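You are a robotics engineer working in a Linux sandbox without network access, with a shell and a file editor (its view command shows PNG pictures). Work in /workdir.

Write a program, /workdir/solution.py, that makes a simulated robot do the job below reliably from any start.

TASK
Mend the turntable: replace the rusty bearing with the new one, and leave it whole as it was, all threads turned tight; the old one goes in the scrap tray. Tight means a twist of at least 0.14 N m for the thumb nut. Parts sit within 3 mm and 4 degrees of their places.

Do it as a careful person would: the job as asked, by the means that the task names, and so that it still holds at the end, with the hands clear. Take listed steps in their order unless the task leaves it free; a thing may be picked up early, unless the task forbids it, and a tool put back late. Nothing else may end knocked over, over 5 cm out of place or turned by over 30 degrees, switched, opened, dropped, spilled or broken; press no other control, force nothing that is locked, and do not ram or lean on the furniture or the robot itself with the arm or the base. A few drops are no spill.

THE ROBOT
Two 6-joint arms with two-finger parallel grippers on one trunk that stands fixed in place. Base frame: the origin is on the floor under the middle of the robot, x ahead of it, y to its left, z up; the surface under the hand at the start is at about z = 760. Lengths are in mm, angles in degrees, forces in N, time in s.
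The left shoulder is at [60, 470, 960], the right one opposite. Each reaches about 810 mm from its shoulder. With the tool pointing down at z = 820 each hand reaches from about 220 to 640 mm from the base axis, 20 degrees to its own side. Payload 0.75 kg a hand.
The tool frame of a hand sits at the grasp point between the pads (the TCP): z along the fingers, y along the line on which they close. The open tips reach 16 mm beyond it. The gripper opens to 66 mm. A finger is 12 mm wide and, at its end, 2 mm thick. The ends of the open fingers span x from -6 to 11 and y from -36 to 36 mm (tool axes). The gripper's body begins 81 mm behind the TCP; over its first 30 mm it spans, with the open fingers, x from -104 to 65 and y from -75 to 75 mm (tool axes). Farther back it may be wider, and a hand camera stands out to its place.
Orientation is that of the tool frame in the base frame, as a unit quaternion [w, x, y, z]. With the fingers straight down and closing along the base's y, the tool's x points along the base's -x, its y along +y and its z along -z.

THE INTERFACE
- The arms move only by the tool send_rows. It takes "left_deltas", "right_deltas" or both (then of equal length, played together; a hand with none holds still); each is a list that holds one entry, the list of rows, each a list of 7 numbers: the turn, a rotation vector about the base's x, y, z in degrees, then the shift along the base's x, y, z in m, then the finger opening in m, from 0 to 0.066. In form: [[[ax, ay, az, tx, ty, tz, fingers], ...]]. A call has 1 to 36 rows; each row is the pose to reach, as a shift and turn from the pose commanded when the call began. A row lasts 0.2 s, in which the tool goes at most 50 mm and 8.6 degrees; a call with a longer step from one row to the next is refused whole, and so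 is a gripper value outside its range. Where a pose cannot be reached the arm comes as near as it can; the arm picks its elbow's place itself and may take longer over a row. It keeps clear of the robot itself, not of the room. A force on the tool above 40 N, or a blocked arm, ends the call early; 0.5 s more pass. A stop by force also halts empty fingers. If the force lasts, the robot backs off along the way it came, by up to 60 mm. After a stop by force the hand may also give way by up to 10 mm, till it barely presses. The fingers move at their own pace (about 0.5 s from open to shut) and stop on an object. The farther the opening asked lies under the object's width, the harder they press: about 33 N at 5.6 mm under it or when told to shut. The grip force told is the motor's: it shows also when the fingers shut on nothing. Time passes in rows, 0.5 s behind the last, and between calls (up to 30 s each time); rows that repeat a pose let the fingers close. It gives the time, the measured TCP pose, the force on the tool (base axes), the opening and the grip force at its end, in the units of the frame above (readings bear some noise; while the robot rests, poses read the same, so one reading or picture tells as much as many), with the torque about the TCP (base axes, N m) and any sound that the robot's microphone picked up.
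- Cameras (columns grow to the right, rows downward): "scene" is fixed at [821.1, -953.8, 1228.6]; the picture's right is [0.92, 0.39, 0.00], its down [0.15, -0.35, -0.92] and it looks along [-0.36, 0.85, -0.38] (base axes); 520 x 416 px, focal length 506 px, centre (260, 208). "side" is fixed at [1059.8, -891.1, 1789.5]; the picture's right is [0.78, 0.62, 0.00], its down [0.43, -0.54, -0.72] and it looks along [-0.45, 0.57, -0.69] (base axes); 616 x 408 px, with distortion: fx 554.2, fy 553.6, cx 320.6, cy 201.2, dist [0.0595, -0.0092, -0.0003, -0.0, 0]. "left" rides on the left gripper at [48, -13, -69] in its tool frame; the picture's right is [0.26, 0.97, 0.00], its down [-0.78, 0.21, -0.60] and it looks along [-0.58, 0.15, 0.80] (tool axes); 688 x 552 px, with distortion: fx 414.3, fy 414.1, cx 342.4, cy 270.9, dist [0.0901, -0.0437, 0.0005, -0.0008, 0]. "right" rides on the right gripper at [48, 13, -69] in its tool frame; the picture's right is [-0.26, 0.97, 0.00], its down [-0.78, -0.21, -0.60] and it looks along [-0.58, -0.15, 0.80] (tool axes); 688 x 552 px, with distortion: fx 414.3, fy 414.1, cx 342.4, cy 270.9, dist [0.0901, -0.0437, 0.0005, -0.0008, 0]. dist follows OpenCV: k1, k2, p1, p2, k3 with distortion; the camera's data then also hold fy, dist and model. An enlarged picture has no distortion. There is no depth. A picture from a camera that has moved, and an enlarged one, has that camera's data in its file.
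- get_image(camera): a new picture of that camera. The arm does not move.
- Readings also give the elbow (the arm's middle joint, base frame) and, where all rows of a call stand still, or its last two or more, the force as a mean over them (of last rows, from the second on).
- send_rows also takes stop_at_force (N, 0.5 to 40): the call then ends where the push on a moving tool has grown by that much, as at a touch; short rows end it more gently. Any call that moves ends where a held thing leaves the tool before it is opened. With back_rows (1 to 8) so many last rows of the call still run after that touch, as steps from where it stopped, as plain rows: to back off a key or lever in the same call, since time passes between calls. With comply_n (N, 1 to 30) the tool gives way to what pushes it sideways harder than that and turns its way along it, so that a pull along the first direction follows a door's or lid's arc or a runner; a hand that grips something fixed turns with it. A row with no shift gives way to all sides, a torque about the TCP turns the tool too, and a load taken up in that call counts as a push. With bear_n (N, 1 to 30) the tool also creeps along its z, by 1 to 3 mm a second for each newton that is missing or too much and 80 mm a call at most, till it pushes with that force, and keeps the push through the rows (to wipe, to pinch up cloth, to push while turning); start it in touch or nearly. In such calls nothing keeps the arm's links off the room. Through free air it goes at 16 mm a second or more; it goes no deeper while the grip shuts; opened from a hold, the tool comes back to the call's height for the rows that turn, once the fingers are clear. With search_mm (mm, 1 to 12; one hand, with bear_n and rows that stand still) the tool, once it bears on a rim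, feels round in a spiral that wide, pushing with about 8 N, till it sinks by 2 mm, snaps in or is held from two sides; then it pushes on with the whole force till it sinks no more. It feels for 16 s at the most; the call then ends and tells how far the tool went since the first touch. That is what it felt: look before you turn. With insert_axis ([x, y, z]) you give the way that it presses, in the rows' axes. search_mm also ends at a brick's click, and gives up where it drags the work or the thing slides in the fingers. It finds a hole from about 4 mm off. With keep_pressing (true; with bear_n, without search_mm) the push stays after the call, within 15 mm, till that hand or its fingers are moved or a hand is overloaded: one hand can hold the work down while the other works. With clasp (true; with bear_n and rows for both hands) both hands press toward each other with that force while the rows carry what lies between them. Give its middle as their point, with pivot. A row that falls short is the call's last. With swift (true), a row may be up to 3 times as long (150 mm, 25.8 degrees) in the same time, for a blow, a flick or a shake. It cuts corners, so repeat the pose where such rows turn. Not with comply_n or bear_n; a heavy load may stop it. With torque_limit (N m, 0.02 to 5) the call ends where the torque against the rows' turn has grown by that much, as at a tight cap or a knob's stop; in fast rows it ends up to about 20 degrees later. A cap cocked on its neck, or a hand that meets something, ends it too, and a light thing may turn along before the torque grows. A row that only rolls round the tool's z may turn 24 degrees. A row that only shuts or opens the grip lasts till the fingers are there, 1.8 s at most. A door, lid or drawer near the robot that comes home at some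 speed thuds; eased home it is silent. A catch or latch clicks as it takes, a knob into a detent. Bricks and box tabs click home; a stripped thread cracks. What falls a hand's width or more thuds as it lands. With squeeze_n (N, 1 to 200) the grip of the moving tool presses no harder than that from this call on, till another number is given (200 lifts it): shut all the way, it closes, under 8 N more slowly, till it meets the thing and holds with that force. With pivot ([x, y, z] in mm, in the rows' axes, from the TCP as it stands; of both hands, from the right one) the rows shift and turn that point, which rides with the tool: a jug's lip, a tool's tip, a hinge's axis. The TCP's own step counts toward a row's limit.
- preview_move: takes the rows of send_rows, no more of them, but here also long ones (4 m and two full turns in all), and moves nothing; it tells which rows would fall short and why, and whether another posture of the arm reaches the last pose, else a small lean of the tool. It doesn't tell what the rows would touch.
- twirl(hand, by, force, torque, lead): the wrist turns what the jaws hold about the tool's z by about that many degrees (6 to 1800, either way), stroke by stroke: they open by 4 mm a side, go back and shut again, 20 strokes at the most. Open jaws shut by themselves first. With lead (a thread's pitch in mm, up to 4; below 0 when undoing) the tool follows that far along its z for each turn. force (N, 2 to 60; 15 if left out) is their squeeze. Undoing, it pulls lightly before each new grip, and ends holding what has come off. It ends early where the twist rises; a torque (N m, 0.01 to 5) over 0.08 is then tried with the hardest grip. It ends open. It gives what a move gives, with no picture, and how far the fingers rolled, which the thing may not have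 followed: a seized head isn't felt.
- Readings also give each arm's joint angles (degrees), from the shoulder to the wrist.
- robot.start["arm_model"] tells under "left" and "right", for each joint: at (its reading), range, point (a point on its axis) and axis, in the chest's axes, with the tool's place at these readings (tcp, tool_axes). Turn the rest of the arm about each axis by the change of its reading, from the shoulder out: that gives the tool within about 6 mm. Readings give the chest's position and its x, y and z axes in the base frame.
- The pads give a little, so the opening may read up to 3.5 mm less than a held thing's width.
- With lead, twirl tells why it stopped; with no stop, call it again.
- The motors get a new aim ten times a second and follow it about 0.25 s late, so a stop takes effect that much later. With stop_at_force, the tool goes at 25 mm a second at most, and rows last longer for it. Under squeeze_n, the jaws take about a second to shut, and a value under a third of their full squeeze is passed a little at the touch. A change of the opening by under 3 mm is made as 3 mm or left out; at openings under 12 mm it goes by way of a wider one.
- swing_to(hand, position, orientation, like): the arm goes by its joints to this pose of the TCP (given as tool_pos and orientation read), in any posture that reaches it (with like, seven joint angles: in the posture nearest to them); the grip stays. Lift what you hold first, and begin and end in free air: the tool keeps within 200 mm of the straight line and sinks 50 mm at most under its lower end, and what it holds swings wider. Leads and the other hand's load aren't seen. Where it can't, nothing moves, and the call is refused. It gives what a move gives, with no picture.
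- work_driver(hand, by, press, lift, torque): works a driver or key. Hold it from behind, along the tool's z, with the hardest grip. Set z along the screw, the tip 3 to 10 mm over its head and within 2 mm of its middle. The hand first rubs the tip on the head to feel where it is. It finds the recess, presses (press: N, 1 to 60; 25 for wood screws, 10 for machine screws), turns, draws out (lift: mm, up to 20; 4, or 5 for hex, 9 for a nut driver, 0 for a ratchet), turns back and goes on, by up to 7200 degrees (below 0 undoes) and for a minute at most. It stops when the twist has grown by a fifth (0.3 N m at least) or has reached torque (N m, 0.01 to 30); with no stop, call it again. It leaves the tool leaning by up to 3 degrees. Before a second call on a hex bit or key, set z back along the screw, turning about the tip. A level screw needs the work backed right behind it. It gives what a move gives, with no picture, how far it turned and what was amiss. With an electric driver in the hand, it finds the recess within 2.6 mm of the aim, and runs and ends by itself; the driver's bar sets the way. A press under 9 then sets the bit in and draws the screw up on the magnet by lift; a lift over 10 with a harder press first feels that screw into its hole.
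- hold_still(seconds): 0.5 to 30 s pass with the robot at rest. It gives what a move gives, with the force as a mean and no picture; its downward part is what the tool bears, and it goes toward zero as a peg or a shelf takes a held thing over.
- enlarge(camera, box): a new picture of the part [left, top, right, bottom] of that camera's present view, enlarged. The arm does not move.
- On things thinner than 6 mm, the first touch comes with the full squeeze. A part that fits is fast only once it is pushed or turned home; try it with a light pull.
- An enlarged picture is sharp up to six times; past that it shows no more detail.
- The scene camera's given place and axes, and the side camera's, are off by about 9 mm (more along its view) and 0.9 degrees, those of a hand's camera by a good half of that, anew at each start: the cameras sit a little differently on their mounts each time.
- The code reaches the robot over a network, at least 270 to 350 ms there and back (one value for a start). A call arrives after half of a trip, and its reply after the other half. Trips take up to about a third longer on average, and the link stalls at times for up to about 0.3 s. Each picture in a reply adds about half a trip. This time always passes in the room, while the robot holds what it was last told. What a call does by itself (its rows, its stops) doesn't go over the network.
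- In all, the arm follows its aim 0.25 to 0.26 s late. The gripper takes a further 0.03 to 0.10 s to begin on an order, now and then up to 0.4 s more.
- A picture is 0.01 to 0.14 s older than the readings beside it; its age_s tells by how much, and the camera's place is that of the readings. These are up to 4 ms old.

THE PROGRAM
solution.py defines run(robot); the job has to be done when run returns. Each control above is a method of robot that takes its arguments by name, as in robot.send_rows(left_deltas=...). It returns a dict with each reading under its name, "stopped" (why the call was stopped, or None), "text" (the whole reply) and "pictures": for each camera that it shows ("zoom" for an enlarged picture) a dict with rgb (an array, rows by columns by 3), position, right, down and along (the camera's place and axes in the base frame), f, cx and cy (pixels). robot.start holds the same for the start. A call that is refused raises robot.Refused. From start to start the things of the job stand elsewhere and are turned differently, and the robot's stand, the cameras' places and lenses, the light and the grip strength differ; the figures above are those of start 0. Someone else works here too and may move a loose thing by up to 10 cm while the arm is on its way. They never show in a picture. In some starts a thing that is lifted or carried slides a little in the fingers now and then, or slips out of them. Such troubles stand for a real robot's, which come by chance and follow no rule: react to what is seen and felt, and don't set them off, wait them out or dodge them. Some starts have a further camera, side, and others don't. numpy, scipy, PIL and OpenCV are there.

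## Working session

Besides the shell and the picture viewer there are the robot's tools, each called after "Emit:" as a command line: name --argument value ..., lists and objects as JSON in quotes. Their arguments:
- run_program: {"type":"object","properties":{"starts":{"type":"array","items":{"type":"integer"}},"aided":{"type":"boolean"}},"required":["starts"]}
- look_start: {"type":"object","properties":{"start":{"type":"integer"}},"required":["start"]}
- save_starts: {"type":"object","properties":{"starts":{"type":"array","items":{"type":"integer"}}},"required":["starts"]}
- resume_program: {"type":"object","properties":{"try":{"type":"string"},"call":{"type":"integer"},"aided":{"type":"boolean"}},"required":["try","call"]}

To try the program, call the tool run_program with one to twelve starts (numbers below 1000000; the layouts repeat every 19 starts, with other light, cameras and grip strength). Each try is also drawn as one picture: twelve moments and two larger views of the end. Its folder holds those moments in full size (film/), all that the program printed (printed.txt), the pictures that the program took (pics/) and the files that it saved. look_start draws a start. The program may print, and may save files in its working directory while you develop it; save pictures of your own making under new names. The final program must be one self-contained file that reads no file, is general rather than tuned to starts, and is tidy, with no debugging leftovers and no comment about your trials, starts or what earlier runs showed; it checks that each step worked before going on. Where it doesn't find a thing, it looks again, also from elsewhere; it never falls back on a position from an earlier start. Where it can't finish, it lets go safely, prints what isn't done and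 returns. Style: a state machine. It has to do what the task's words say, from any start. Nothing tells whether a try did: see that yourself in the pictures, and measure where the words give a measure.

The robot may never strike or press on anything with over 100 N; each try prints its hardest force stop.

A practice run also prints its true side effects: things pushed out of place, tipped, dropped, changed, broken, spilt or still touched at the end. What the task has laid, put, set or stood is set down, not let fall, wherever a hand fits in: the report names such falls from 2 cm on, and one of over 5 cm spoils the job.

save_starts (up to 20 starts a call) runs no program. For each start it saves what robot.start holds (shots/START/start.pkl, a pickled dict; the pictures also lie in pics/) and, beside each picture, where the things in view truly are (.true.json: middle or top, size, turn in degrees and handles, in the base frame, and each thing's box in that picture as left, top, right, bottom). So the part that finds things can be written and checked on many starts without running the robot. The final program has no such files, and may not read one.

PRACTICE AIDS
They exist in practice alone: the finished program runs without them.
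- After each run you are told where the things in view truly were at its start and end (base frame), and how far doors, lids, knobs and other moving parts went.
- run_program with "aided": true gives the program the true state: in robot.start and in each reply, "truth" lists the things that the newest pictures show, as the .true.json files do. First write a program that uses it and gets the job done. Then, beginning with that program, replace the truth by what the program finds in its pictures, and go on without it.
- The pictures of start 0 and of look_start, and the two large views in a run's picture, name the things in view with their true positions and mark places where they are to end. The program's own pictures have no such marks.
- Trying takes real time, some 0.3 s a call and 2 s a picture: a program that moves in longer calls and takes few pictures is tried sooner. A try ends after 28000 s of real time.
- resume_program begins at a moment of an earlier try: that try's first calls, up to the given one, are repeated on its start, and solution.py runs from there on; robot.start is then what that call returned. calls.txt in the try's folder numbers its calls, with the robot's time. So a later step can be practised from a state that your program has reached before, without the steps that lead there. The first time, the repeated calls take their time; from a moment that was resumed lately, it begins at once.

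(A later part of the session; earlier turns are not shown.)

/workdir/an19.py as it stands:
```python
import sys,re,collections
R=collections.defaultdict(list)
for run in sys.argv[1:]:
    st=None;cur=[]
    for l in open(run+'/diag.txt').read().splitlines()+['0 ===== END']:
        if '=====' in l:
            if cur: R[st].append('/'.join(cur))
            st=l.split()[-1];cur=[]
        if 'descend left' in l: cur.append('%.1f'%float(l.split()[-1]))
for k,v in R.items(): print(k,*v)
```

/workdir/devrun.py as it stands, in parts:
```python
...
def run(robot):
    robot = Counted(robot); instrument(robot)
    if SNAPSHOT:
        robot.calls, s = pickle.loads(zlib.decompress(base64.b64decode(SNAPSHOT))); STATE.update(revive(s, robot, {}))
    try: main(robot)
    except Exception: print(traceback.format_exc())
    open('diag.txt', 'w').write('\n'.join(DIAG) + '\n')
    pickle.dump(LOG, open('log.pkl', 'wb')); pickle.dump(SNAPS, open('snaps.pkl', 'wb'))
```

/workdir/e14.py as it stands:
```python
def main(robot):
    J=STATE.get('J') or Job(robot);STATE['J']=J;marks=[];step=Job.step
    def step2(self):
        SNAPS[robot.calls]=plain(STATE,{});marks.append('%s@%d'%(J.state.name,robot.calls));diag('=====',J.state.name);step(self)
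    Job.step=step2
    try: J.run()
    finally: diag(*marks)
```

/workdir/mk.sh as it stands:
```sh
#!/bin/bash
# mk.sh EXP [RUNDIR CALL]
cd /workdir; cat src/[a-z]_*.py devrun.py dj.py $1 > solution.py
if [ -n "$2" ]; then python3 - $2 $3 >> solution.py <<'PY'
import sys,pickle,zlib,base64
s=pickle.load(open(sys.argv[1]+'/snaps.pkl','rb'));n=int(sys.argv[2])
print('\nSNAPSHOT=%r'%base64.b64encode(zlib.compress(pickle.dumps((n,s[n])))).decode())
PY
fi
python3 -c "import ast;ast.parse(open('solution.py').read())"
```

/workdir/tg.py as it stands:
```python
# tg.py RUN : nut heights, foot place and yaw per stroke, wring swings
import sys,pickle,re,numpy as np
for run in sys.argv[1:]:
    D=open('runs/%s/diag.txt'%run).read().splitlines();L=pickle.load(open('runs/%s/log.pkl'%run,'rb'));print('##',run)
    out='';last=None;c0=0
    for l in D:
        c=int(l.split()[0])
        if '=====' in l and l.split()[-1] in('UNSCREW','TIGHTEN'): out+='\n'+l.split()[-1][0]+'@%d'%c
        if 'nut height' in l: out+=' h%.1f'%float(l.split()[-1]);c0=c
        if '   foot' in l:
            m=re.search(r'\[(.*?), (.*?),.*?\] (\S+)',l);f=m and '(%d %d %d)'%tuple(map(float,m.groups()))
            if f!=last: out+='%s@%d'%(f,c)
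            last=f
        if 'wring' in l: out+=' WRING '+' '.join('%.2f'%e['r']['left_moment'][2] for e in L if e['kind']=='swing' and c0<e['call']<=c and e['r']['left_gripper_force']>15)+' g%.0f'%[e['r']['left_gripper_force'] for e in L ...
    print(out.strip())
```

Emit:
run_program --starts '[40,41,42,43,44,45,47,48,51,53,55,58]' --aided true

```text
start 40: the program ran to its end; ended at 1 s after 1 calls; force stops 0; side effects: none; picture: runs/032_start40/film.png
truly, at the start (base frame, mm): turntable foot middle [398.0, 103.0, 824.0], turned -113.0 degrees; new bearing middle [371.0, -119.0, 776.0], turned 93.0 degrees; turntable plate middle [398.0, 103.0, 843.0], turned -113.0 degrees; wooden bat middle [398.0, 103.0, 867.0], turned -113.0 degrees; thumb nut middle [398.0, 103.0, 872.0], turned -113.0 degrees; rusty bearing middle [398.0, 103.0, 816.0], turned -113.0 degrees; whirler scrap top [464.0, -155.0, 774.0], turned -92.0 degrees; scrap tray middle [464.0, -155.0, 783.0], turned -92.0 degrees; repair board middle [413.0, 72.0, 778.0], turned -92.0 degrees; phone middle [659.0, 283.0, 765.0], turned -126.0 degrees; painted plate middle [699.0, -18.0, 771.0], turned -90.0 degrees; turntable leaflet middle [391.0, -484.0, 893.0], turned -87.0 degrees
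truly, at the end (base frame, mm): turntable foot middle [398.0, 103.0, 824.0], turned -113.0 degrees; new bearing middle [371.0, -119.0, 776.0], turned 93.0 degrees; turntable plate middle [398.0, 103.0, 843.0], turned -113.0 degrees; wooden bat middle [398.0, 103.0, 867.0], turned -113.0 degrees; thumb nut middle [398.0, 103.0, 872.0], turned -113.0 degrees; rusty bearing middle [398.0, 103.0, 816.0], turned -113.0 degrees; whirler scrap top [464.0, -155.0, 774.0], turned -92.0 degrees; scrap tray middle [464.0, -155.0, 783.0], turned -92.0 degrees; repair board middle [413.0, 72.0, 778.0], turned -92.0 degrees; phone middle [659.0, 283.0, 765.0], turned -126.0 degrees; painted plate middle [699.0, -18.0, 771.0], turned -90.0 degrees; turntable leaflet middle [391.0, -484.0, 893.0], turned -87.0 degrees
Traceback (most recent call last):
  File "solution.py", line 1633, in run
    try: main(robot)
         ~~~~^^^^^^^
  File "solution.py", line 1678, in main
    try: J.run()
         ~~~~~^^
  File "solution.py", line 1549, in run
    self.step()
    ~~~~~~~~~^^
  File "solution.py", line 1676, in step2
    SNAPS[robot.calls]=plain(STATE,{});marks.append('%s@%d'%(J.state.name,robot.calls));diag('=====',J.state.name);step(self)
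                                                                                                                   ~~~~^^^^^^
  File "solution.py", line 1531, in step
    self.state, self.failures = getattr(self, self.state.name.lower())(), 0
                                ~~~~~~~~~~~~~~~~~~~~~~~~~~~~~~~~~~~~~~^^
  File "solution.py", line 1405, in survey
    hand.travel(Pose(at_height(hand.pose.p, 1080), hand.pose.R))
    ~~~~~~~~~~~^^^^^^^^^^^^^^^^^^^^^^^^^^^^^^^^^^^^^^^^^^^^^^^^^
  File "solution.py", line 1644, in g
    r=f(self,*a,**k);after(self,r,*a,**k);return r
  File "solution.py", line 949, in travel
    self.watch(self.follow(self.leg(self.pose, corner, 25 if self.held else 40)))
               ~~~~~~~~~~~^^^^^^^^^^^^^^^^^^^^^^^^^^^^^^^^^^^^^^^^^^^^^^^^^^^^^^
  File "solution.py", line 481, in follow
    return self.send(aims[1:])
           ~~~~~~~~~^^^^^^^^^^
  File "solution.py", line 1614, in send2
    q0 = self.q.copy(); a0 = self.aim.copy(); s = send(self, aims, grips, **o)
                                                  ~~~~^^^^^^^^^^^^^^^^^^^^^^^^
  File "solution.py", line 442, in send
    self.swing(self.neutral(self.q))
    ~~~~~~~~~~^^^^^^^^^^^^^^^^^^^^^^
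  File "solution.py", line 1623, in swing2
    LOG.append(dict(kind='swing', call=robot.calls, side=self.side, q0=q0, a0=a0, aims=np.array([aim]), q=self.q.copy(), sag=self.sag.copy(), fr=self.friction.copy(), load=self.load, pose=(self.pose.p, self.pose.R), r={k: v for k, v in self.reply.items() if k != 'pictures'}))
                                                                                                                                                 ^^^^^^^^^^^^^
AttributeError: 'Hand' object has no attribute 'friction'

start 41: the program ran to its end; ended at 1 s after 1 calls; force stops 0; side effects: none; picture: runs/032_start41/film.png
truly, at the start (base frame, mm): turntable foot middle [356.0, 59.0, 824.0], turned -69.0 degrees; new bearing middle [314.0, -217.0, 776.0], turned -10.0 degrees; turntable plate middle [356.0, 59.0, 843.0], turned -69.0 degrees; wooden bat middle [356.0, 59.0, 867.0], turned -69.0 degrees; thumb nut middle [356.0, 59.0, 872.0], turned -69.0 degrees; rusty bearing middle [356.0, 59.0, 816.0], turned -69.0 degrees; whirler scrap top [412.0, -198.0, 774.0], turned -91.0 degrees; scrap tray middle [412.0, -198.0, 783.0], turned -91.0 degrees; repair board middle [354.0, 28.0, 778.0], turned -91.0 degrees; painted plate middle [649.0, -68.0, 771.0], turned -90.0 degrees; phone middle [609.0, 233.0, 765.0], turned -126.0 degrees; turntable leaflet middle [351.0, -530.0, 893.0], turned -93.0 degrees
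truly, at the end (base frame, mm): turntable foot middle [356.0, 59.0, 824.0], turned -69.0 degrees; new bearing middle [314.0, -217.0, 776.0], turned -10.0 degrees; turntable plate middle [356.0, 59.0, 843.0], turned -69.0 degrees; wooden bat middle [356.0, 59.0, 867.0], turned -69.0 degrees; thumb nut middle [356.0, 59.0, 872.0], turned -69.0 degrees; rusty bearing middle [356.0, 59.0, 816.0], turned -69.0 degrees; whirler scrap top [412.0, -198.0, 774.0], turned -91.0 degrees; scrap tray middle [412.0, -198.0, 783.0], turned -91.0 degrees; repair board middle [354.0, 28.0, 778.0], turned -91.0 degrees; painted plate middle [649.0, -68.0, 771.0], turned -90.0 degrees; phone middle [609.0, 233.0, 765.0], turned -126.0 degrees; turntable leaflet middle [351.0, -530.0, 893.0], turned -93.0 degrees
Traceback (most recent call last):
  File "solution.py", line 1633, in run
    try: main(robot)
         ~~~~^^^^^^^
  File "solution.py", line 1678, in main
    try: J.run()
         ~~~~~^^
  File "solution.py", line 1549, in run
    self.step()
    ~~~~~~~~~^^
  File "solution.py", line 1676, in step2
    SNAPS[robot.calls]=plain(STATE,{});marks.append('%s@%d'%(J.state.name,robot.calls));diag('=====',J.state.name);step(self)
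                                                                                                                   ~~~~^^^^^^
  File "solution.py", line 1531, in step
    self.state, self.failures = getattr(self, self.state.name.lower())(), 0
                                ~~~~~~~~~~~~~~~~~~~~~~~~~~~~~~~~~~~~~~^^
  File "solution.py", line 1405, in survey
    hand.travel(Pose(at_height(hand.pose.p, 1080), hand.pose.R))
    ~~~~~~~~~~~^^^^^^^^^^^^^^^^^^^^^^^^^^^^^^^^^^^^^^^^^^^^^^^^^
  File "solution.py", line 1644, in g
    r=f(self,*a,**k);after(self,r,*a,**k);return r
  File "solution.py", line 949, in travel
    self.watch(self.follow(self.leg(self.pose, corner, 25 if self.held else 40)))
               ~~~~~~~~~~~^^^^^^^^^^^^^^^^^^^^^^^^^^^^^^^^^^^^^^^^^^^^^^^^^^^^^^
  File "solution.py", line 481, in follow
    return self.send(aims[1:])
           ~~~~~~~~~^^^^^^^^^^
  File "solution.py", line 1614, in send2
    q0 = self.q.copy(); a0 = self.aim.copy(); s = send(self, aims, grips, **o)
                                                  ~~~~^^^^^^^^^^^^^^^^^^^^^^^^
  File "solution.py", line 442, in send
    self.swing(self.neutral(self.q))
    ~~~~~~~~~~^^^^^^^^^^^^^^^^^^^^^^
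  File "solution.py", line 1623, in swing2
    LOG.append(dict(kind='swing', call=robot.calls, side=self.side, q0=q0, a0=a0, aims=np.array([aim]), q=self.q.copy(), sag=self.sag.copy(), fr=self.friction.copy(), load=self.load, pose=(self.pose.p, self.pose.R), r={k: v for k, v in self.reply.items() if k != 'pictures'}))
                                                                                                                                                 ^^^^^^^^^^^^^
AttributeError: 'Hand' object has no attribute 'friction'

start 42: the program ran to its end; ended at 1 s after 1 calls; force stops 0; side effects: none; picture: runs/032_start42/film.png
truly, at the start (base frame, mm): turntable foot middle [310.0, 62.0, 824.0], turned -96.0 degrees; new bearing middle [445.0, 38.0, 776.0], turned -150.0 degrees; turntable plate middle [310.0, 62.0, 843.0], turned -96.0 degrees; wooden bat middle [310.0, 62.0, 867.0], turned -96.0 degrees; thumb nut middle [310.0, 62.0, 872.0], turned -96.0 degrees; rusty bearing middle [310.0, 62.0, 816.0], turned -96.0 degrees; whirler scrap top [330.0, -117.0, 774.0], turned 1.0 degrees; scrap tray middle [330.0, -117.0, 783.0], turned 1.0 degrees; repair board middle [364.0, 123.0, 778.0], turned -92.0 degrees; phone middle [609.0, 333.0, 765.0], turned -126.0 degrees; turntable leaflet middle [317.0, -464.0, 893.0], turned -90.0 degrees
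truly, at the end (base frame, mm): turntable foot middle [310.0, 62.0, 824.0], turned -96.0 degrees; new bearing middle [445.0, 38.0, 776.0], turned -150.0 degrees; turntable plate middle [310.0, 62.0, 843.0], turned -96.0 degrees; wooden bat middle [310.0, 62.0, 867.0], turned -96.0 degrees; thumb nut middle [310.0, 62.0, 872.0], turned -96.0 degrees; rusty bearing middle [310.0, 62.0, 816.0], turned -96.0 degrees; whirler scrap top [330.0, -117.0, 774.0], turned 1.0 degrees; scrap tray middle [330.0, -117.0, 783.0], turned 1.0 degrees; repair board middle [364.0, 123.0, 778.0], turned -92.0 degrees; phone middle [609.0, 333.0, 765.0], turned -126.0 degrees; turntable leaflet middle [317.0, -464.0, 893.0], turned -90.0 degrees
Traceback (most recent call last):
  File "solution.py", line 1633, in run
    try: main(robot)
         ~~~~^^^^^^^
  File "solution.py", line 1678, in main
    try: J.run()
         ~~~~~^^
  File "solution.py", line 1549, in run
    self.step()
    ~~~~~~~~~^^
  File "solution.py", line 1676, in step2
    SNAPS[robot.calls]=plain(STATE,{});marks.append('%s@%d'%(J.state.name,robot.calls));diag('=====',J.state.name);step(self)
                                                                                                                   ~~~~^^^^^^
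  File "solution.py", line 1531, in step
    self.state, self.failures = getattr(self, self.state.name.lower())(), 0
                                ~~~~~~~~~~~~~~~~~~~~~~~~~~~~~~~~~~~~~~^^
  File "solution.py", line 1405, in survey
    hand.travel(Pose(at_height(hand.pose.p, 1080), hand.pose.R))
    ~~~~~~~~~~~^^^^^^^^^^^^^^^^^^^^^^^^^^^^^^^^^^^^^^^^^^^^^^^^^
  File "solution.py", line 1644, in g
    r=f(self,*a,**k);after(self,r,*a,**k);return r
  File "solution.py", line 949, in travel
    self.watch(self.follow(self.leg(self.pose, corner, 25 if self.held else 40)))
               ~~~~~~~~~~~^^^^^^^^^^^^^^^^^^^^^^^^^^^^^^^^^^^^^^^^^^^^^^^^^^^^^^
  File "solution.py", line 481, in follow
    return self.send(aims[1:])
           ~~~~~~~~~^^^^^^^^^^
  File "solution.py", line 1614, in send2
    q0 = self.q.copy(); a0 = self.aim.copy(); s = send(self, aims, grips, **o)
                                                  ~~~~^^^^^^^^^^^^^^^^^^^^^^^^
  File "solution.py", line 442, in send
    self.swing(self.neutral(self.q))
    ~~~~~~~~~~^^^^^^^^^^^^^^^^^^^^^^
  File "solution.py", line 1623, in swing2
    LOG.append(dict(kind='swing', call=robot.calls, side=self.side, q0=q0, a0=a0, aims=np.array([aim]), q=self.q.copy(), sag=self.sag.copy(), fr=self.friction.copy(), load=self.load, pose=(self.pose.p, self.pose.R), r={k: v for k, v in self.reply.items() if k != 'pictures'}))
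                                                                                                                                                 ^^^^^^^^^^^^^
AttributeError: 'Hand' object has no attribute 'friction'

start 43: the program ran to its end; ended at 1 s after 1 calls; force stops 0; side effects: none; picture: runs/032_start43/film.png
truly, at the start (base frame, mm): turntable foot middle [336.0, 39.0, 824.0], turned -147.0 degrees; new bearing middle [330.0, -101.0, 776.0], turned 15.0 degrees; turntable plate middle [336.0, 39.0, 843.0], turned -147.0 degrees; wooden bat middle [336.0, 39.0, 867.0], turned -147.0 degrees; thumb nut middle [336.0, 39.0, 872.0], turned -147.0 degrees; rusty bearing middle [336.0, 39.0, 816.0], turned -147.0 degrees; whirler scrap top [414.0, -170.0, 774.0], turned -91.0 degrees; repair board middle [360.0, 57.0, 778.0], turned -91.0 degrees; scrap tray middle [414.0, -170.0, 783.0], turned -91.0 degrees
truly, at the end (base frame, mm): turntable foot middle [336.0, 39.0, 824.0], turned -147.0 degrees; new bearing middle [330.0, -101.0, 776.0], turned 15.0 degrees; turntable plate middle [336.0, 39.0, 843.0], turned -147.0 degrees; wooden bat middle [336.0, 39.0, 867.0], turned -147.0 degrees; thumb nut middle [336.0, 39.0, 872.0], turned -147.0 degrees; rusty bearing middle [336.0, 39.0, 816.0], turned -147.0 degrees; whirler scrap top [414.0, -170.0, 774.0], turned -91.0 degrees; repair board middle [360.0, 57.0, 778.0], turned -91.0 degrees; scrap tray middle [414.0, -170.0, 783.0], turned -91.0 degrees
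Traceback (most recent call last):
  File "solution.py", line 1633, in run
    try: main(robot)
         ~~~~^^^^^^^
  File "solution.py", line 1678, in main
    try: J.run()
         ~~~~~^^
  File "solution.py", line 1549, in run
    self.step()
    ~~~~~~~~~^^
  File "solution.py", line 1676, in step2
    SNAPS[robot.calls]=plain(STATE,{});marks.append('%s@%d'%(J.state.name,robot.calls));diag('=====',J.state.name);step(self)
                                                                                                                   ~~~~^^^^^^
  File "solution.py", line 1531, in step
    self.state, self.failures = getattr(self, self.state.name.lower())(), 0
                                ~~~~~~~~~~~~~~~~~~~~~~~~~~~~~~~~~~~~~~^^
  File "solution.py", line 1405, in survey
    hand.travel(Pose(at_height(hand.pose.p, 1080), hand.pose.R))
    ~~~~~~~~~~~^^^^^^^^^^^^^^^^^^^^^^^^^^^^^^^^^^^^^^^^^^^^^^^^^
  File "solution.py", line 1644, in g
    r=f(self,*a,**k);after(self,r,*a,**k);return r
  File "solution.py", line 949, in travel
    self.watch(self.follow(self.leg(self.pose, corner, 25 if self.held else 40)))
               ~~~~~~~~~~~^^^^^^^^^^^^^^^^^^^^^^^^^^^^^^^^^^^^^^^^^^^^^^^^^^^^^^
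  File "solution.py", line 481, in follow
    return self.send(aims[1:])
           ~~~~~~~~~^^^^^^^^^^
  File "solution.py", line 1614, in send2
    q0 = self.q.copy(); a0 = self.aim.copy(); s = send(self, aims, grips, **o)
                                                  ~~~~^^^^^^^^^^^^^^^^^^^^^^^^
  File "solution.py", line 442, in send
    self.swing(self.neutral(self.q))
    ~~~~~~~~~~^^^^^^^^^^^^^^^^^^^^^^
  File "solution.py", line 1623, in swing2
    LOG.append(dict(kind='swing', call=robot.calls, side=self.side, q0=q0, a0=a0, aims=np.array([aim]), q=self.q.copy(), sag=self.sag.copy(), fr=self.friction.copy(), load=self.load, pose=(self.pose.p, self.pose.R), r={k: v for k, v in self.reply.items() if k != 'pictures'}))
                                                                                                                                                 ^^^^^^^^^^^^^
AttributeError: 'Hand' object has no attribute 'friction'

start 44: the program ran to its end; ended at 1 s after 1 calls; force stops 0; side effects: none; picture: runs/032_start44/film.png
truly, at the start (base frame, mm): turntable foot middle [434.0, 106.0, 824.0], turned -99.0 degrees; new bearing middle [339.0, -79.0, 776.0], turned 154.0 degrees; turntable plate middle [434.0, 106.0, 843.0], turned -99.0 degrees; wooden bat middle [434.0, 106.0, 867.0], turned -99.0 degrees; thumb nut middle [434.0, 106.0, 872.0], turned -99.0 degrees; rusty bearing middle [434.0, 106.0, 816.0], turned -99.0 degrees; whirler scrap top [478.0, -68.0, 774.0], turned 94.0 degrees; scrap tray middle [478.0, -68.0, 783.0], turned 94.0 degrees; repair board middle [410.0, 36.0, 778.0], turned -93.0 degrees; turntable leaflet middle [375.0, -510.0, 893.0], turned -92.0 degrees
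truly, at the end (base frame, mm): turntable foot middle [434.0, 106.0, 824.0], turned -99.0 degrees; new bearing middle [339.0, -79.0, 776.0], turned 154.0 degrees; turntable plate middle [434.0, 106.0, 843.0], turned -99.0 degrees; wooden bat middle [434.0, 106.0, 867.0], turned -99.0 degrees; thumb nut middle [434.0, 106.0, 872.0], turned -99.0 degrees; rusty bearing middle [434.0, 106.0, 816.0], turned -99.0 degrees; whirler scrap top [478.0, -68.0, 774.0], turned 94.0 degrees; scrap tray middle [478.0, -68.0, 783.0], turned 94.0 degrees; repair board middle [410.0, 36.0, 778.0], turned -93.0 degrees; turntable leaflet middle [375.0, -510.0, 893.0], turned -92.0 degrees
Traceback (most recent call last):
  File "solution.py", line 1633, in run
    try: main(robot)
         ~~~~^^^^^^^
  File "solution.py", line 1678, in main
    try: J.run()
         ~~~~~^^
  File "solution.py", line 1549, in run
    self.step()
    ~~~~~~~~~^^
  File "solution.py", line 1676, in step2
    SNAPS[robot.calls]=plain(STATE,{});marks.append('%s@%d'%(J.state.name,robot.calls));diag('=====',J.state.name);step(self)
                                                                                                                   ~~~~^^^^^^
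  File "solution.py", line 1531, in step
    self.state, self.failures = getattr(self, self.state.name.lower())(), 0
                                ~~~~~~~~~~~~~~~~~~~~~~~~~~~~~~~~~~~~~~^^
  File "solution.py", line 1405, in survey
    hand.travel(Pose(at_height(hand.pose.p, 1080), hand.pose.R))
    ~~~~~~~~~~~^^^^^^^^^^^^^^^^^^^^^^^^^^^^^^^^^^^^^^^^^^^^^^^^^
  File "solution.py", line 1644, in g
    r=f(self,*a,**k);after(self,r,*a,**k);return r
  File "solution.py", line 949, in travel
    self.watch(self.follow(self.leg(self.pose, corner, 25 if self.held else 40)))
               ~~~~~~~~~~~^^^^^^^^^^^^^^^^^^^^^^^^^^^^^^^^^^^^^^^^^^^^^^^^^^^^^^
  File "solution.py", line 481, in follow
    return self.send(aims[1:])
           ~~~~~~~~~^^^^^^^^^^
  File "solution.py", line 1614, in send2
    q0 = self.q.copy(); a0 = self.aim.copy(); s = send(self, aims, grips, **o)
                                                  ~~~~^^^^^^^^^^^^^^^^^^^^^^^^
  File "solution.py", line 442, in send
    self.swing(self.neutral(self.q))
    ~~~~~~~~~~^^^^^^^^^^^^^^^^^^^^^^
  File "solution.py", line 1623, in swing2
    LOG.append(dict(kind='swing', call=robot.calls, side=self.side, q0=q0, a0=a0, aims=np.array([aim]), q=self.q.copy(), sag=self.sag.copy(), fr=self.friction.copy(), load=self.load, pose=(self.pose.p, self.pose.R), r={k: v for k, v in self.reply.items() if k != 'pictures'}))
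                                                                                                                                                 ^^^^^^^^^^^^^
AttributeError: 'Hand' object has no attribute 'friction'

start 45: the program ran to its end; ended at 1 s after 1 calls; force stops 0; side effects: none; picture: runs/032_start45/film.png
truly, at the start (base frame, mm): turntable foot middle [372.0, 39.0, 824.0], turned -84.0 degrees; new bearing middle [494.0, -50.0, 776.0], turned -99.0 degrees; turntable plate middle [372.0, 39.0, 843.0], turned -84.0 degrees; wooden bat middle [372.0, 39.0, 867.0], turned -84.0 degrees; thumb nut middle [372.0, 39.0, 872.0], turned -84.0 degrees; rusty bearing middle [372.0, 39.0, 816.0], turned -84.0 degrees; whirler scrap top [476.0, -158.0, 774.0], turned -90.0 degrees; repair board middle [418.0, 68.0, 778.0], turned -90.0 degrees; scrap tray middle [476.0, -158.0, 783.0], turned -90.0 degrees; phone middle [659.0, 283.0, 765.0], turned -126.0 degrees
truly, at the end (base frame, mm): turntable foot middle [372.0, 39.0, 824.0], turned -84.0 degrees; new bearing middle [494.0, -50.0, 776.0], turned -99.0 degrees; turntable plate middle [372.0, 39.0, 843.0], turned -84.0 degrees; wooden bat middle [372.0, 39.0, 867.0], turned -84.0 degrees; thumb nut middle [372.0, 39.0, 872.0], turned -84.0 degrees; rusty bearing middle [372.0, 39.0, 816.0], turned -84.0 degrees; whirler scrap top [476.0, -158.0, 774.0], turned -90.0 degrees; repair board middle [418.0, 68.0, 778.0], turned -90.0 degrees; scrap tray middle [476.0, -158.0, 783.0], turned -90.0 degrees; phone middle [659.0, 283.0, 765.0], turned -126.0 degrees
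Traceback (most recent call last):
  File "solution.py", line 1633, in run
    try: main(robot)
         ~~~~^^^^^^^
  File "solution.py", line 1678, in main
    try: J.run()
         ~~~~~^^
  File "solution.py", line 1549, in run
    self.step()
    ~~~~~~~~~^^
  File "solution.py", line 1676, in step2
    SNAPS[robot.calls]=plain(STATE,{});marks.append('%s@%d'%(J.state.name,robot.calls));diag('=====',J.state.name);step(self)
                                                                                                                   ~~~~^^^^^^
  File "solution.py", line 1531, in step
    self.state, self.failures = getattr(self, self.state.name.lower())(), 0
                                ~~~~~~~~~~~~~~~~~~~~~~~~~~~~~~~~~~~~~~^^
  File "solution.py", line 1405, in survey
    hand.travel(Pose(at_height(hand.pose.p, 1080), hand.pose.R))
    ~~~~~~~~~~~^^^^^^^^^^^^^^^^^^^^^^^^^^^^^^^^^^^^^^^^^^^^^^^^^
  File "solution.py", line 1644, in g
    r=f(self,*a,**k);after(self,r,*a,**k);return r
  File "solution.py", line 949, in travel
    self.watch(self.follow(self.leg(self.pose, corner, 25 if self.held else 40)))
               ~~~~~~~~~~~^^^^^^^^^^^^^^^^^^^^^^^^^^^^^^^^^^^^^^^^^^^^^^^^^^^^^^
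  File "solution.py", line 481, in follow
    return self.send(aims[1:])
           ~~~~~~~~~^^^^^^^^^^
  File "solution.py", line 1614, in send2
    q0 = self.q.copy(); a0 = self.aim.copy(); s = send(self, aims, grips, **o)
                                                  ~~~~^^^^^^^^^^^^^^^^^^^^^^^^
  File "solution.py", line 442, in send
    self.swing(self.neutral(self.q))
    ~~~~~~~~~~^^^^^^^^^^^^^^^^^^^^^^
  File "solution.py", line 1623, in swing2
    LOG.append(dict(kind='swing', call=robot.calls, side=self.side, q0=q0, a0=a0, aims=np.array([aim]), q=self.q.copy(), sag=self.sag.copy(), fr=self.friction.copy(), load=self.load, pose=(self.pose.p, self.pose.R), r={k: v for k, v in self.reply.items() if k != 'pictures'}))
                                                                                                                                                 ^^^^^^^^^^^^^
AttributeError: 'Hand' object has no attribute 'friction'

start 47: the program ran to its end; ended at 1 s after 1 calls; force stops 0; side effects: none; picture: runs/032_start47/film.png
truly, at the start (base frame, mm): turntable foot middle [367.0, 71.0, 824.0], turned -93.0 degrees; new bearing middle [352.0, -70.0, 776.0], turned -5.0 degrees; turntable plate middle [367.0, 71.0, 843.0], turned -93.0 degrees; wooden bat middle [367.0, 71.0, 867.0], turned -93.0 degrees; thumb nut middle [367.0, 71.0, 872.0], turned -93.0 degrees; rusty bearing middle [367.0, 71.0, 816.0], turned -93.0 degrees; whirler scrap top [465.0, -159.0, 774.0], turned -91.0 degrees; repair board middle [409.0, 67.0, 778.0], turned -91.0 degrees; phone middle [659.0, 283.0, 765.0], turned -126.0 degrees; scrap tray middle [465.0, -159.0, 783.0], turned -91.0 degrees
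truly, at the end (base frame, mm): turntable foot middle [367.0, 71.0, 824.0], turned -93.0 degrees; new bearing middle [352.0, -70.0, 776.0], turned -5.0 degrees; turntable plate middle [367.0, 71.0, 843.0], turned -93.0 degrees; wooden bat middle [367.0, 71.0, 867.0], turned -93.0 degrees; thumb nut middle [367.0, 71.0, 872.0], turned -93.0 degrees; rusty bearing middle [367.0, 71.0, 816.0], turned -93.0 degrees; whirler scrap top [465.0, -159.0, 774.0], turned -91.0 degrees; repair board middle [409.0, 67.0, 778.0], turned -91.0 degrees; phone middle [659.0, 283.0, 765.0], turned -126.0 degrees; scrap tray middle [465.0, -159.0, 783.0], turned -91.0 degrees
Traceback (most recent call last):
  File "solution.py", line 1633, in run
    try: main(robot)
         ~~~~^^^^^^^
  File "solution.py", line 1678, in main
    try: J.run()
         ~~~~~^^
  File "solution.py", line 1549, in run
    self.step()
    ~~~~~~~~~^^
  File "solution.py", line 1676, in step2
    SNAPS[robot.calls]=plain(STATE,{});marks.append('%s@%d'%(J.state.name,robot.calls));diag('=====',J.state.name);step(self)
                                                                                                                   ~~~~^^^^^^
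  File "solution.py", line 1531, in step
    self.state, self.failures = getattr(self, self.state.name.lower())(), 0
                                ~~~~~~~~~~~~~~~~~~~~~~~~~~~~~~~~~~~~~~^^
  File "solution.py", line 1405, in survey
    hand.travel(Pose(at_height(hand.pose.p, 1080), hand.pose.R))
    ~~~~~~~~~~~^^^^^^^^^^^^^^^^^^^^^^^^^^^^^^^^^^^^^^^^^^^^^^^^^
  File "solution.py", line 1644, in g
    r=f(self,*a,**k);after(self,r,*a,**k);return r
  File "solution.py", line 949, in travel
    self.watch(self.follow(self.leg(self.pose, corner, 25 if self.held else 40)))
               ~~~~~~~~~~~^^^^^^^^^^^^^^^^^^^^^^^^^^^^^^^^^^^^^^^^^^^^^^^^^^^^^^
  File "solution.py", line 481, in follow
    return self.send(aims[1:])
           ~~~~~~~~~^^^^^^^^^^
  File "solution.py", line 1614, in send2
    q0 = self.q.copy(); a0 = self.aim.copy(); s = send(self, aims, grips, **o)
                                                  ~~~~^^^^^^^^^^^^^^^^^^^^^^^^
  File "solution.py", line 442, in send
    self.swing(self.neutral(self.q))
    ~~~~~~~~~~^^^^^^^^^^^^^^^^^^^^^^
  File "solution.py", line 1623, in swing2
    LOG.append(dict(kind='swing', call=robot.calls, side=self.side, q0=q0, a0=a0, aims=np.array([aim]), q=self.q.copy(), sag=self.sag.copy(), fr=self.friction.copy(), load=self.load, pose=(self.pose.p, self.pose.R), r={k: v for k, v in self.reply.items() if k != 'pictures'}))
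                                                                                                                                                 ^^^^^^^^^^^^^
AttributeError: 'Hand' object has no attribute 'friction'

start 48: the program ran to its end; ended at 1 s after 1 calls; force stops 0; side effects: none; picture: runs/032_start48/film.png
truly, at the start (base frame, mm): turntable foot middle [374.0, 111.0, 824.0], turned -118.0 degrees; new bearing middle [341.0, -71.0, 776.0], turned 42.0 degrees; turntable plate middle [374.0, 111.0, 843.0], turned -118.0 degrees; wooden bat middle [374.0, 111.0, 867.0], turned -118.0 degrees; thumb nut middle [374.0, 111.0, 872.0], turned -118.0 degrees; rusty bearing middle [374.0, 111.0, 816.0], turned -118.0 degrees; whirler scrap top [473.0, -86.0, 774.0], turned -89.0 degrees; repair board middle [409.0, 138.0, 778.0], turned -89.0 degrees; scrap tray middle [473.0, -86.0, 783.0], turned -89.0 degrees; turntable leaflet middle [394.0, -446.0, 893.0], turned -89.0 degrees; painted plate middle [699.0, 83.0, 771.0], turned -90.0 degrees; phone middle [659.0, 383.0, 765.0], turned -126.0 degrees
truly, at the end (base frame, mm): turntable foot middle [374.0, 111.0, 824.0], turned -118.0 degrees; new bearing middle [341.0, -71.0, 776.0], turned 42.0 degrees; turntable plate middle [374.0, 111.0, 843.0], turned -118.0 degrees; wooden bat middle [374.0, 111.0, 867.0], turned -118.0 degrees; thumb nut middle [374.0, 111.0, 872.0], turned -118.0 degrees; rusty bearing middle [374.0, 111.0, 816.0], turned -118.0 degrees; whirler scrap top [473.0, -86.0, 774.0], turned -89.0 degrees; repair board middle [409.0, 138.0, 778.0], turned -89.0 degrees; scrap tray middle [473.0, -86.0, 783.0], turned -89.0 degrees; turntable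 leaflet middle [394.0, -446.0, 893.0], turned -89.0 degrees; painted plate middle [699.0, 83.0, 771.0], turned -90.0 degrees; phone middle [659.0, 383.0, 765.0], turned -126.0 degrees
Traceback (most recent call last):
  File "solution.py", line 1633, in run
    try: main(robot)
         ~~~~^^^^^^^
  File "solution.py", line 1678, in main
    try: J.run()
         ~~~~~^^
  File "solution.py", line 1549, in run
    self.step()
    ~~~~~~~~~^^
  File "solution.py", line 1676, in step2
    SNAPS[robot.calls]=plain(STATE,{});marks.append('%s@%d'%(J.state.name,robot.calls));diag('=====',J.state.name);step(self)
                                                                                                                   ~~~~^^^^^^
  File "solution.py", line 1531, in step
    self.state, self.failures = getattr(self, self.state.name.lower())(), 0
                                ~~~~~~~~~~~~~~~~~~~~~~~~~~~~~~~~~~~~~~^^
  File "solution.py", line 1405, in survey
    hand.travel(Pose(at_height(hand.pose.p, 1080), hand.pose.R))
    ~~~~~~~~~~~^^^^^^^^^^^^^^^^^^^^^^^^^^^^^^^^^^^^^^^^^^^^^^^^^
  File "solution.py", line 1644, in g
    r=f(self,*a,**k);after(self,r,*a,**k);return r
  File "solution.py", line 949, in travel
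    self.watch(self.follow(self.leg(self.pose, corner, 25 if self.held else 40)))
               ~~~~~~~~~~~^^^^^^^^^^^^^^^^^^^^^^^^^^^^^^^^^^^^^^^^^^^^^^^^^^^^^^
  File "solution.py", line 481, in follow
    return self.send(aims[1:])
           ~~~~~~~~~^^^^^^^^^^
  File "solution.py", line 1614, in send2
    q0 = self.q.copy(); a0 = self.aim.copy(); s = send(self, aims, grips, **o)
                                                  ~~~~^^^^^^^^^^^^^^^^^^^^^^^^
  File "solution.py", line 442, in send
    self.swing(self.neutral(self.q))
    ~~~~~~~~~~^^^^^^^^^^^^^^^^^^^^^^
  File "solution.py", line 1623, in swing2
    LOG.append(dict(kind='swing', call=robot.calls, side=self.side, q0=q0, a0=a0, aims=np.array([aim]), q=self.q.copy(), sag=self.sag.copy(), fr=self.friction.copy(), load=self.load, pose=(self.pose.p, self.pose.R), r={k: v for k, v in self.reply.items() if k != 'pictures'}))
                                                                                                                                                 ^^^^^^^^^^^^^
AttributeError: 'Hand' object has no attribute 'friction'

start 51: the program ran to its end; ended at 1 s after 1 calls; force stops 0; side effects: none; picture: runs/032_start51/film.png
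truly, at the start (base frame, mm): turntable foot middle [394.0, 60.0, 824.0], turned -93.0 degrees; new bearing middle [357.0, -68.0, 776.0], turned -37.0 degrees; turntable plate middle [394.0, 60.0, 843.0], turned -93.0 degrees; wooden bat middle [394.0, 60.0, 867.0], turned -93.0 degrees; thumb nut middle [394.0, 60.0, 872.0], turned -93.0 degrees; rusty bearing middle [394.0, 60.0, 816.0], turned -93.0 degrees; whirler scrap top [473.0, -147.0, 774.0], turned -88.0 degrees; repair board middle [407.0, 76.0, 778.0], turned -88.0 degrees; scrap tray middle [473.0, -147.0, 783.0], turned -88.0 degrees
truly, at the end (base frame, mm): turntable foot middle [394.0, 60.0, 824.0], turned -93.0 degrees; new bearing middle [357.0, -68.0, 776.0], turned -37.0 degrees; turntable plate middle [394.0, 60.0, 843.0], turned -93.0 degrees; wooden bat middle [394.0, 60.0, 867.0], turned -93.0 degrees; thumb nut middle [394.0, 60.0, 872.0], turned -93.0 degrees; rusty bearing middle [394.0, 60.0, 816.0], turned -93.0 degrees; whirler scrap top [473.0, -147.0, 774.0], turned -88.0 degrees; repair board middle [407.0, 76.0, 778.0], turned -88.0 degrees; scrap tray middle [473.0, -147.0, 783.0], turned -88.0 degrees
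Traceback (most recent call last):
  File "solution.py", line 1633, in run
    try: main(robot)
         ~~~~^^^^^^^
  File "solution.py", line 1678, in main
    try: J.run()
         ~~~~~^^
  File "solution.py", line 1549, in run
    self.step()
    ~~~~~~~~~^^
  File "solution.py", line 1676, in step2
    SNAPS[robot.calls]=plain(STATE,{});marks.append('%s@%d'%(J.state.name,robot.calls));diag('=====',J.state.name);step(self)
                                                                                                                   ~~~~^^^^^^
  File "solution.py", line 1531, in step
    self.state, self.failures = getattr(self, self.state.name.lower())(), 0
                                ~~~~~~~~~~~~~~~~~~~~~~~~~~~~~~~~~~~~~~^^
  File "solution.py", line 1405, in survey
    hand.travel(Pose(at_height(hand.pose.p, 1080), hand.pose.R))
    ~~~~~~~~~~~^^^^^^^^^^^^^^^^^^^^^^^^^^^^^^^^^^^^^^^^^^^^^^^^^
  File "solution.py", line 1644, in g
    r=f(self,*a,**k);after(self,r,*a,**k);return r
  File "solution.py", line 949, in travel
    self.watch(self.follow(self.leg(self.pose, corner, 25 if self.held else 40)))
               ~~~~~~~~~~~^^^^^^^^^^^^^^^^^^^^^^^^^^^^^^^^^^^^^^^^^^^^^^^^^^^^^^
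  File "solution.py", line 481, in follow
    return self.send(aims[1:])
           ~~~~~~~~~^^^^^^^^^^
  File "solution.py", line 1614, in send2
    q0 = self.q.copy(); a0 = self.aim.copy(); s = send(self, aims, grips, **o)
                                                  ~~~~^^^^^^^^^^^^^^^^^^^^^^^^
  File "solution.py", line 442, in send
    self.swing(self.neutral(self.q))
    ~~~~~~~~~~^^^^^^^^^^^^^^^^^^^^^^
  File "solution.py", line 1623, in swing2
    LOG.append(dict(kind='swing', call=robot.calls, side=self.side, q0=q0, a0=a0, aims=np.array([aim]), q=self.q.copy(), sag=self.sag.copy(), fr=self.friction.copy(), load=self.load, pose=(self.pose.p, self.pose.R), r={k: v for k, v in self.reply.items() if k != 'pictures'}))
                                                                                                                                                 ^^^^^^^^^^^^^
AttributeError: 'Hand' object has no attribute 'friction'

start 53: the program ran to its end; ended at 1 s after 1 calls; force stops 0; side effects: none; picture: runs/032_start53/film.png
truly, at the start (base frame, mm): turntable foot middle [322.0, 88.0, 824.0], turned -129.0 degrees; new bearing middle [277.0, -77.0, 776.0], turned -90.0 degrees; turntable plate middle [322.0, 88.0, 843.0], turned -129.0 degrees; wooden bat middle [322.0, 88.0, 867.0], turned -129.0 degrees; thumb nut middle [322.0, 88.0, 872.0], turned -129.0 degrees; rusty bearing middle [322.0, 88.0, 816.0], turned -129.0 degrees; whirler scrap top [375.0, -103.0, 774.0], turned 171.0 degrees; scrap tray middle [375.0, -103.0, 783.0], turned 171.0 degrees; repair board middle [353.0, 92.0, 778.0], turned -90.0 degrees; painted plate middle [649.0, 33.0, 771.0], turned -90.0 degrees; turntable leaflet middle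 [353.0, -454.0, 893.0], turned -91.0 degrees; braided cord middle [633.0, -310.0, 766.0]
truly, at the end (base frame, mm): turntable foot middle [322.0, 88.0, 824.0], turned -129.0 degrees; new bearing middle [277.0, -77.0, 776.0], turned -90.0 degrees; turntable plate middle [322.0, 88.0, 843.0], turned -129.0 degrees; wooden bat middle [322.0, 88.0, 867.0], turned -129.0 degrees; thumb nut middle [322.0, 88.0, 872.0], turned -129.0 degrees; rusty bearing middle [322.0, 88.0, 816.0], turned -129.0 degrees; whirler scrap top [375.0, -103.0, 774.0], turned 171.0 degrees; scrap tray middle [375.0, -103.0, 783.0], turned 171.0 degrees; repair board middle [353.0, 92.0, 778.0], turned -90.0 degrees; painted plate middle [649.0, 33.0, 771.0], turned -90.0 degrees; turntable leaflet middle [353.0, -454.0, 893.0], turned -91.0 degrees; braided cord middle [633.0, -310.0, 766.0]
Traceback (most recent call last):
  File "solution.py", line 1633, in run
    try: main(robot)
         ~~~~^^^^^^^
  File "solution.py", line 1678, in main
    try: J.run()
         ~~~~~^^
  File "solution.py", line 1549, in run
    self.step()
    ~~~~~~~~~^^
  File "solution.py", line 1676, in step2
    SNAPS[robot.calls]=plain(STATE,{});marks.append('%s@%d'%(J.state.name,robot.calls));diag('=====',J.state.name);step(self)
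                                                                                                                   ~~~~^^^^^^
  File "solution.py", line 1531, in step
    self.state, self.failures = getattr(self, self.state.name.lower())(), 0
                                ~~~~~~~~~~~~~~~~~~~~~~~~~~~~~~~~~~~~~~^^
  File "solution.py", line 1405, in survey
    hand.travel(Pose(at_height(hand.pose.p, 1080), hand.pose.R))
    ~~~~~~~~~~~^^^^^^^^^^^^^^^^^^^^^^^^^^^^^^^^^^^^^^^^^^^^^^^^^
  File "solution.py", line 1644, in g
    r=f(self,*a,**k);after(self,r,*a,**k);return r
  File "solution.py", line 949, in travel
    self.watch(self.follow(self.leg(self.pose, corner, 25 if self.held else 40)))
               ~~~~~~~~~~~^^^^^^^^^^^^^^^^^^^^^^^^^^^^^^^^^^^^^^^^^^^^^^^^^^^^^^
  File "solution.py", line 481, in follow
    return self.send(aims[1:])
           ~~~~~~~~~^^^^^^^^^^
  File "solution.py", line 1614, in send2
    q0 = self.q.copy(); a0 = self.aim.copy(); s = send(self, aims, grips, **o)
                                                  ~~~~^^^^^^^^^^^^^^^^^^^^^^^^
  File "solution.py", line 442, in send
    self.swing(self.neutral(self.q))
    ~~~~~~~~~~^^^^^^^^^^^^^^^^^^^^^^
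  File "solution.py", line 1623, in swing2
    LOG.append(dict(kind='swing', call=robot.calls, side=self.side, q0=q0, a0=a0, aims=np.array([aim]), q=self.q.copy(), sag=self.sag.copy(), fr=self.friction.copy(), load=self.load, pose=(self.pose.p, self.pose.R), r={k: v for k, v in self.reply.items() if k != 'pictures'}))
                                                                                                                                                 ^^^^^^^^^^^^^
AttributeError: 'Hand' object has no attribute 'friction'

start 55: the program ran to its end; ended at 1 s after 1 calls; force stops 0; side effects: none; picture: runs/032_start55/film.png
truly, at the start (base frame, mm): turntable foot middle [460.0, 113.0, 824.0], turned -63.0 degrees; new bearing middle [473.0, -48.0, 776.0], turned 171.0 degrees; turntable plate middle [460.0, 113.0, 843.0], turned -63.0 degrees; wooden bat middle [460.0, 113.0, 867.0], turned -63.0 degrees; thumb nut middle [460.0, 113.0, 872.0], turned -63.0 degrees; rusty bearing middle [460.0, 113.0, 816.0], turned -63.0 degrees; whirler scrap top [472.0, -199.0, 774.0], turned 163.0 degrees; scrap tray middle [472.0, -199.0, 783.0], turned 163.0 degrees; repair board middle [508.0, 61.0, 778.0], turned -90.0 degrees
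truly, at the end (base frame, mm): turntable foot middle [460.0, 113.0, 824.0], turned -63.0 degrees; new bearing middle [473.0, -48.0, 776.0], turned 171.0 degrees; turntable plate middle [460.0, 113.0, 843.0], turned -63.0 degrees; wooden bat middle [460.0, 113.0, 867.0], turned -63.0 degrees; thumb nut middle [460.0, 113.0, 872.0], turned -63.0 degrees; rusty bearing middle [460.0, 113.0, 816.0], turned -63.0 degrees; whirler scrap top [472.0, -199.0, 774.0], turned 163.0 degrees; scrap tray middle [472.0, -199.0, 783.0], turned 163.0 degrees; repair board middle [508.0, 61.0, 778.0], turned -90.0 degrees
Traceback (most recent call last):
  File "solution.py", line 1633, in run
    try: main(robot)
         ~~~~^^^^^^^
  File "solution.py", line 1678, in main
    try: J.run()
         ~~~~~^^
  File "solution.py", line 1549, in run
    self.step()
    ~~~~~~~~~^^
  File "solution.py", line 1676, in step2
    SNAPS[robot.calls]=plain(STATE,{});marks.append('%s@%d'%(J.state.name,robot.calls));diag('=====',J.state.name);step(self)
                                                                                                                   ~~~~^^^^^^
  File "solution.py", line 1531, in step
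    self.state, self.failures = getattr(self, self.state.name.lower())(), 0
                                ~~~~~~~~~~~~~~~~~~~~~~~~~~~~~~~~~~~~~~^^
  File "solution.py", line 1405, in survey
    hand.travel(Pose(at_height(hand.pose.p, 1080), hand.pose.R))
    ~~~~~~~~~~~^^^^^^^^^^^^^^^^^^^^^^^^^^^^^^^^^^^^^^^^^^^^^^^^^
  File "solution.py", line 1644, in g
    r=f(self,*a,**k);after(self,r,*a,**k);return r
  File "solution.py", line 949, in travel
    self.watch(self.follow(self.leg(self.pose, corner, 25 if self.held else 40)))
               ~~~~~~~~~~~^^^^^^^^^^^^^^^^^^^^^^^^^^^^^^^^^^^^^^^^^^^^^^^^^^^^^^
  File "solution.py", line 481, in follow
    return self.send(aims[1:])
           ~~~~~~~~~^^^^^^^^^^
  File "solution.py", line 1614, in send2
    q0 = self.q.copy(); a0 = self.aim.copy(); s = send(self, aims, grips, **o)
                                                  ~~~~^^^^^^^^^^^^^^^^^^^^^^^^
  File "solution.py", line 442, in send
    self.swing(self.neutral(self.q))
    ~~~~~~~~~~^^^^^^^^^^^^^^^^^^^^^^
  File "solution.py", line 1623, in swing2
    LOG.append(dict(kind='swing', call=robot.calls, side=self.side, q0=q0, a0=a0, aims=np.array([aim]), q=self.q.copy(), sag=self.sag.copy(), fr=self.friction.copy(), load=self.load, pose=(self.pose.p, self.pose.R), r={k: v for k, v in self.reply.items() if k != 'pictures'}))
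                                                                                                                                                 ^^^^^^^^^^^^^
AttributeError: 'Hand' object has no attribute 'friction'

start 58: the program ran to its end; ended at 1 s after 1 calls; force stops 0; side effects: none; picture: runs/032_start58/film.png
truly, at the start (base frame, mm): turntable foot middle [386.0, 135.0, 824.0], turned -58.0 degrees; new bearing middle [362.0, -49.0, 776.0], turned 17.0 degrees; turntable plate middle [386.0, 135.0, 843.0], turned -58.0 degrees; wooden bat middle [386.0, 135.0, 867.0], turned -58.0 degrees; thumb nut middle [386.0, 135.0, 872.0], turned -58.0 degrees; rusty bearing middle [386.0, 135.0, 816.0], turned -58.0 degrees; whirler scrap top [466.0, -79.0, 774.0], turned -89.0 degrees; scrap tray middle [466.0, -79.0, 783.0], turned -89.0 degrees; repair board middle [404.0, 145.0, 778.0], turned -89.0 degrees; turntable leaflet middle [357.0, -445.0, 893.0], turned -90.0 degrees
truly, at the end (base frame, mm): turntable foot middle [386.0, 135.0, 824.0], turned -58.0 degrees; new bearing middle [362.0, -49.0, 776.0], turned 17.0 degrees; turntable plate middle [386.0, 135.0, 843.0], turned -58.0 degrees; wooden bat middle [386.0, 135.0, 867.0], turned -58.0 degrees; thumb nut middle [386.0, 135.0, 872.0], turned -58.0 degrees; rusty bearing middle [386.0, 135.0, 816.0], turned -58.0 degrees; whirler scrap top [466.0, -79.0, 774.0], turned -89.0 degrees; scrap tray middle [466.0, -79.0, 783.0], turned -89.0 degrees; repair board middle [404.0, 145.0, 778.0], turned -89.0 degrees; turntable leaflet middle [357.0, -445.0, 893.0], turned -90.0 degrees
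Traceback (most recent call last):
  File "solution.py", line 1633, in run
    try: main(robot)
         ~~~~^^^^^^^
  File "solution.py", line 1678, in main
    try: J.run()
         ~~~~~^^
  File "solution.py", line 1549, in run
    self.step()
    ~~~~~~~~~^^
  File "solution.py", line 1676, in step2
    SNAPS[robot.calls]=plain(STATE,{});marks.append('%s@%d'%(J.state.name,robot.calls));diag('=====',J.state.name);step(self)
                                                                                                                   ~~~~^^^^^^
  File "solution.py", line 1531, in step
    self.state, self.failures = getattr(self, self.state.name.lower())(), 0
                                ~~~~~~~~~~~~~~~~~~~~~~~~~~~~~~~~~~~~~~^^
  File "solution.py", line 1405, in survey
    hand.travel(Pose(at_height(hand.pose.p, 1080), hand.pose.R))
    ~~~~~~~~~~~^^^^^^^^^^^^^^^^^^^^^^^^^^^^^^^^^^^^^^^^^^^^^^^^^
  File "solution.py", line 1644, in g
    r=f(self,*a,**k);after(self,r,*a,**k);return r
  File "solution.py", line 949, in travel
    self.watch(self.follow(self.leg(self.pose, corner, 25 if self.held else 40)))
               ~~~~~~~~~~~^^^^^^^^^^^^^^^^^^^^^^^^^^^^^^^^^^^^^^^^^^^^^^^^^^^^^^
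  File "solution.py", line 481, in follow
    return self.send(aims[1:])
           ~~~~~~~~~^^^^^^^^^^
  File "solution.py", line 1614, in send2
    q0 = self.q.copy(); a0 = self.aim.copy(); s = send(self, aims, grips, **o)
                                                  ~~~~^^^^^^^^^^^^^^^^^^^^^^^^
  File "solution.py", line 442, in send
    self.swing(self.neutral(self.q))
    ~~~~~~~~~~^^^^^^^^^^^^^^^^^^^^^^
  File "solution.py", line 1623, in swing2
    LOG.append(dict(kind='swing', call=robot.calls, side=self.side, q0=q0, a0=a0, aims=np.array([aim]), q=self.q.copy(), sag=self.sag.copy(), fr=self.friction.copy(), load=self.load, pose=(self.pose.p, self.pose.R), r={k: v for k, v in self.reply.items() if k != 'pictures'}))
                                                                                                                                                 ^^^^^^^^^^^^^
AttributeError: 'Hand' object has no attribute 'friction'
```

```bash
cd /workdir && sed -i 's/ fr=self.friction.copy(),//' devrun.py && sed -i 's/except Exception: print(traceback.format_exc())/except Exception: print("\\n".join(traceback.format_exc().splitlines()[-4:])[-500:])/' devrun.py && grep -c friction devrun.py dj.py e14.py; rm -rf runs/032_*; ./mk.sh e14.py
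```

```text
devrun.py:0
dj.py:0
e14.py:0
```

Emit:
run_program --starts '[55]' --aided true

```text
start 55: the program ran to its end; ended at 810 s after 577 calls; force stops 0; side effects: none; picture: runs/033_start55/film.png
truly, at the start (base frame, mm): turntable foot middle [460.0, 113.0, 824.0], turned -63.0 degrees; new bearing middle [473.0, -48.0, 776.0], turned 171.0 degrees; turntable plate middle [460.0, 113.0, 843.0], turned -63.0 degrees; wooden bat middle [460.0, 113.0, 867.0], turned -63.0 degrees; thumb nut middle [460.0, 113.0, 872.0], turned -63.0 degrees; rusty bearing middle [460.0, 113.0, 816.0], turned -63.0 degrees; whirler scrap top [472.0, -199.0, 774.0], turned 163.0 degrees; scrap tray middle [472.0, -199.0, 783.0], turned 163.0 degrees; repair board middle [508.0, 61.0, 778.0], turned -90.0 degrees
truly, at the end (base frame, mm): turntable foot middle [460.0, 113.0, 824.0], turned -63.0 degrees; new bearing middle [460.0, 113.0, 816.0], turned 171.0 degrees; turntable plate middle [459.0, 113.0, 843.0], turned -63.0 degrees; wooden bat middle [459.0, 112.0, 867.0], turned -63.0 degrees; thumb nut middle [460.0, 113.0, 872.0], turned -8.0 degrees; rusty bearing middle [472.0, -197.0, 780.0], turned 178.0 degrees; whirler scrap top [472.0, -199.0, 774.0], turned 163.0 degrees; scrap tray middle [472.0, -199.0, 783.0], turned 163.0 degrees
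The turntable is mended, and the rusty bearing is in the scrap tray.
```

```bash
cd /workdir && cp -r src tmp/src_033; python3 an19.py runs/033*; python3 tg.py 033_start55
```

```text
BAT_OFF 3.1
NUT_OFF 0.5
PLATE_OFF -0.0
OLD_OFF -0.6/0.0
NEW_ON 0.1
PLATE_ON 49.3/-0.2
NUT_ON -0.8
BAT_ON 12.7/14.2/12.4/3.9/17.0/18.8/12.4/-1.1
## 033_start55
U@73 h0.9(460 113 -63)@84 h2.0 h3.3 h4.1(460 112 -63)@113 h5.3 h6.6 h7.4(460 112 -62)@132 h8.3 h8.3
T@413 h6.7(461 112 -62)@424 h5.6 h4.5(461 112 -63)@441 h3.4(460 112 -63)@451 h2.1 h1.2 WRING 0.00 0.03 0.06 0.07 0.05 0.05 g32 h0.2(460 113 -63)@485 WRING -0.03 -0.03 0.19 0.21 0.23 0.21 0.28 g32
```

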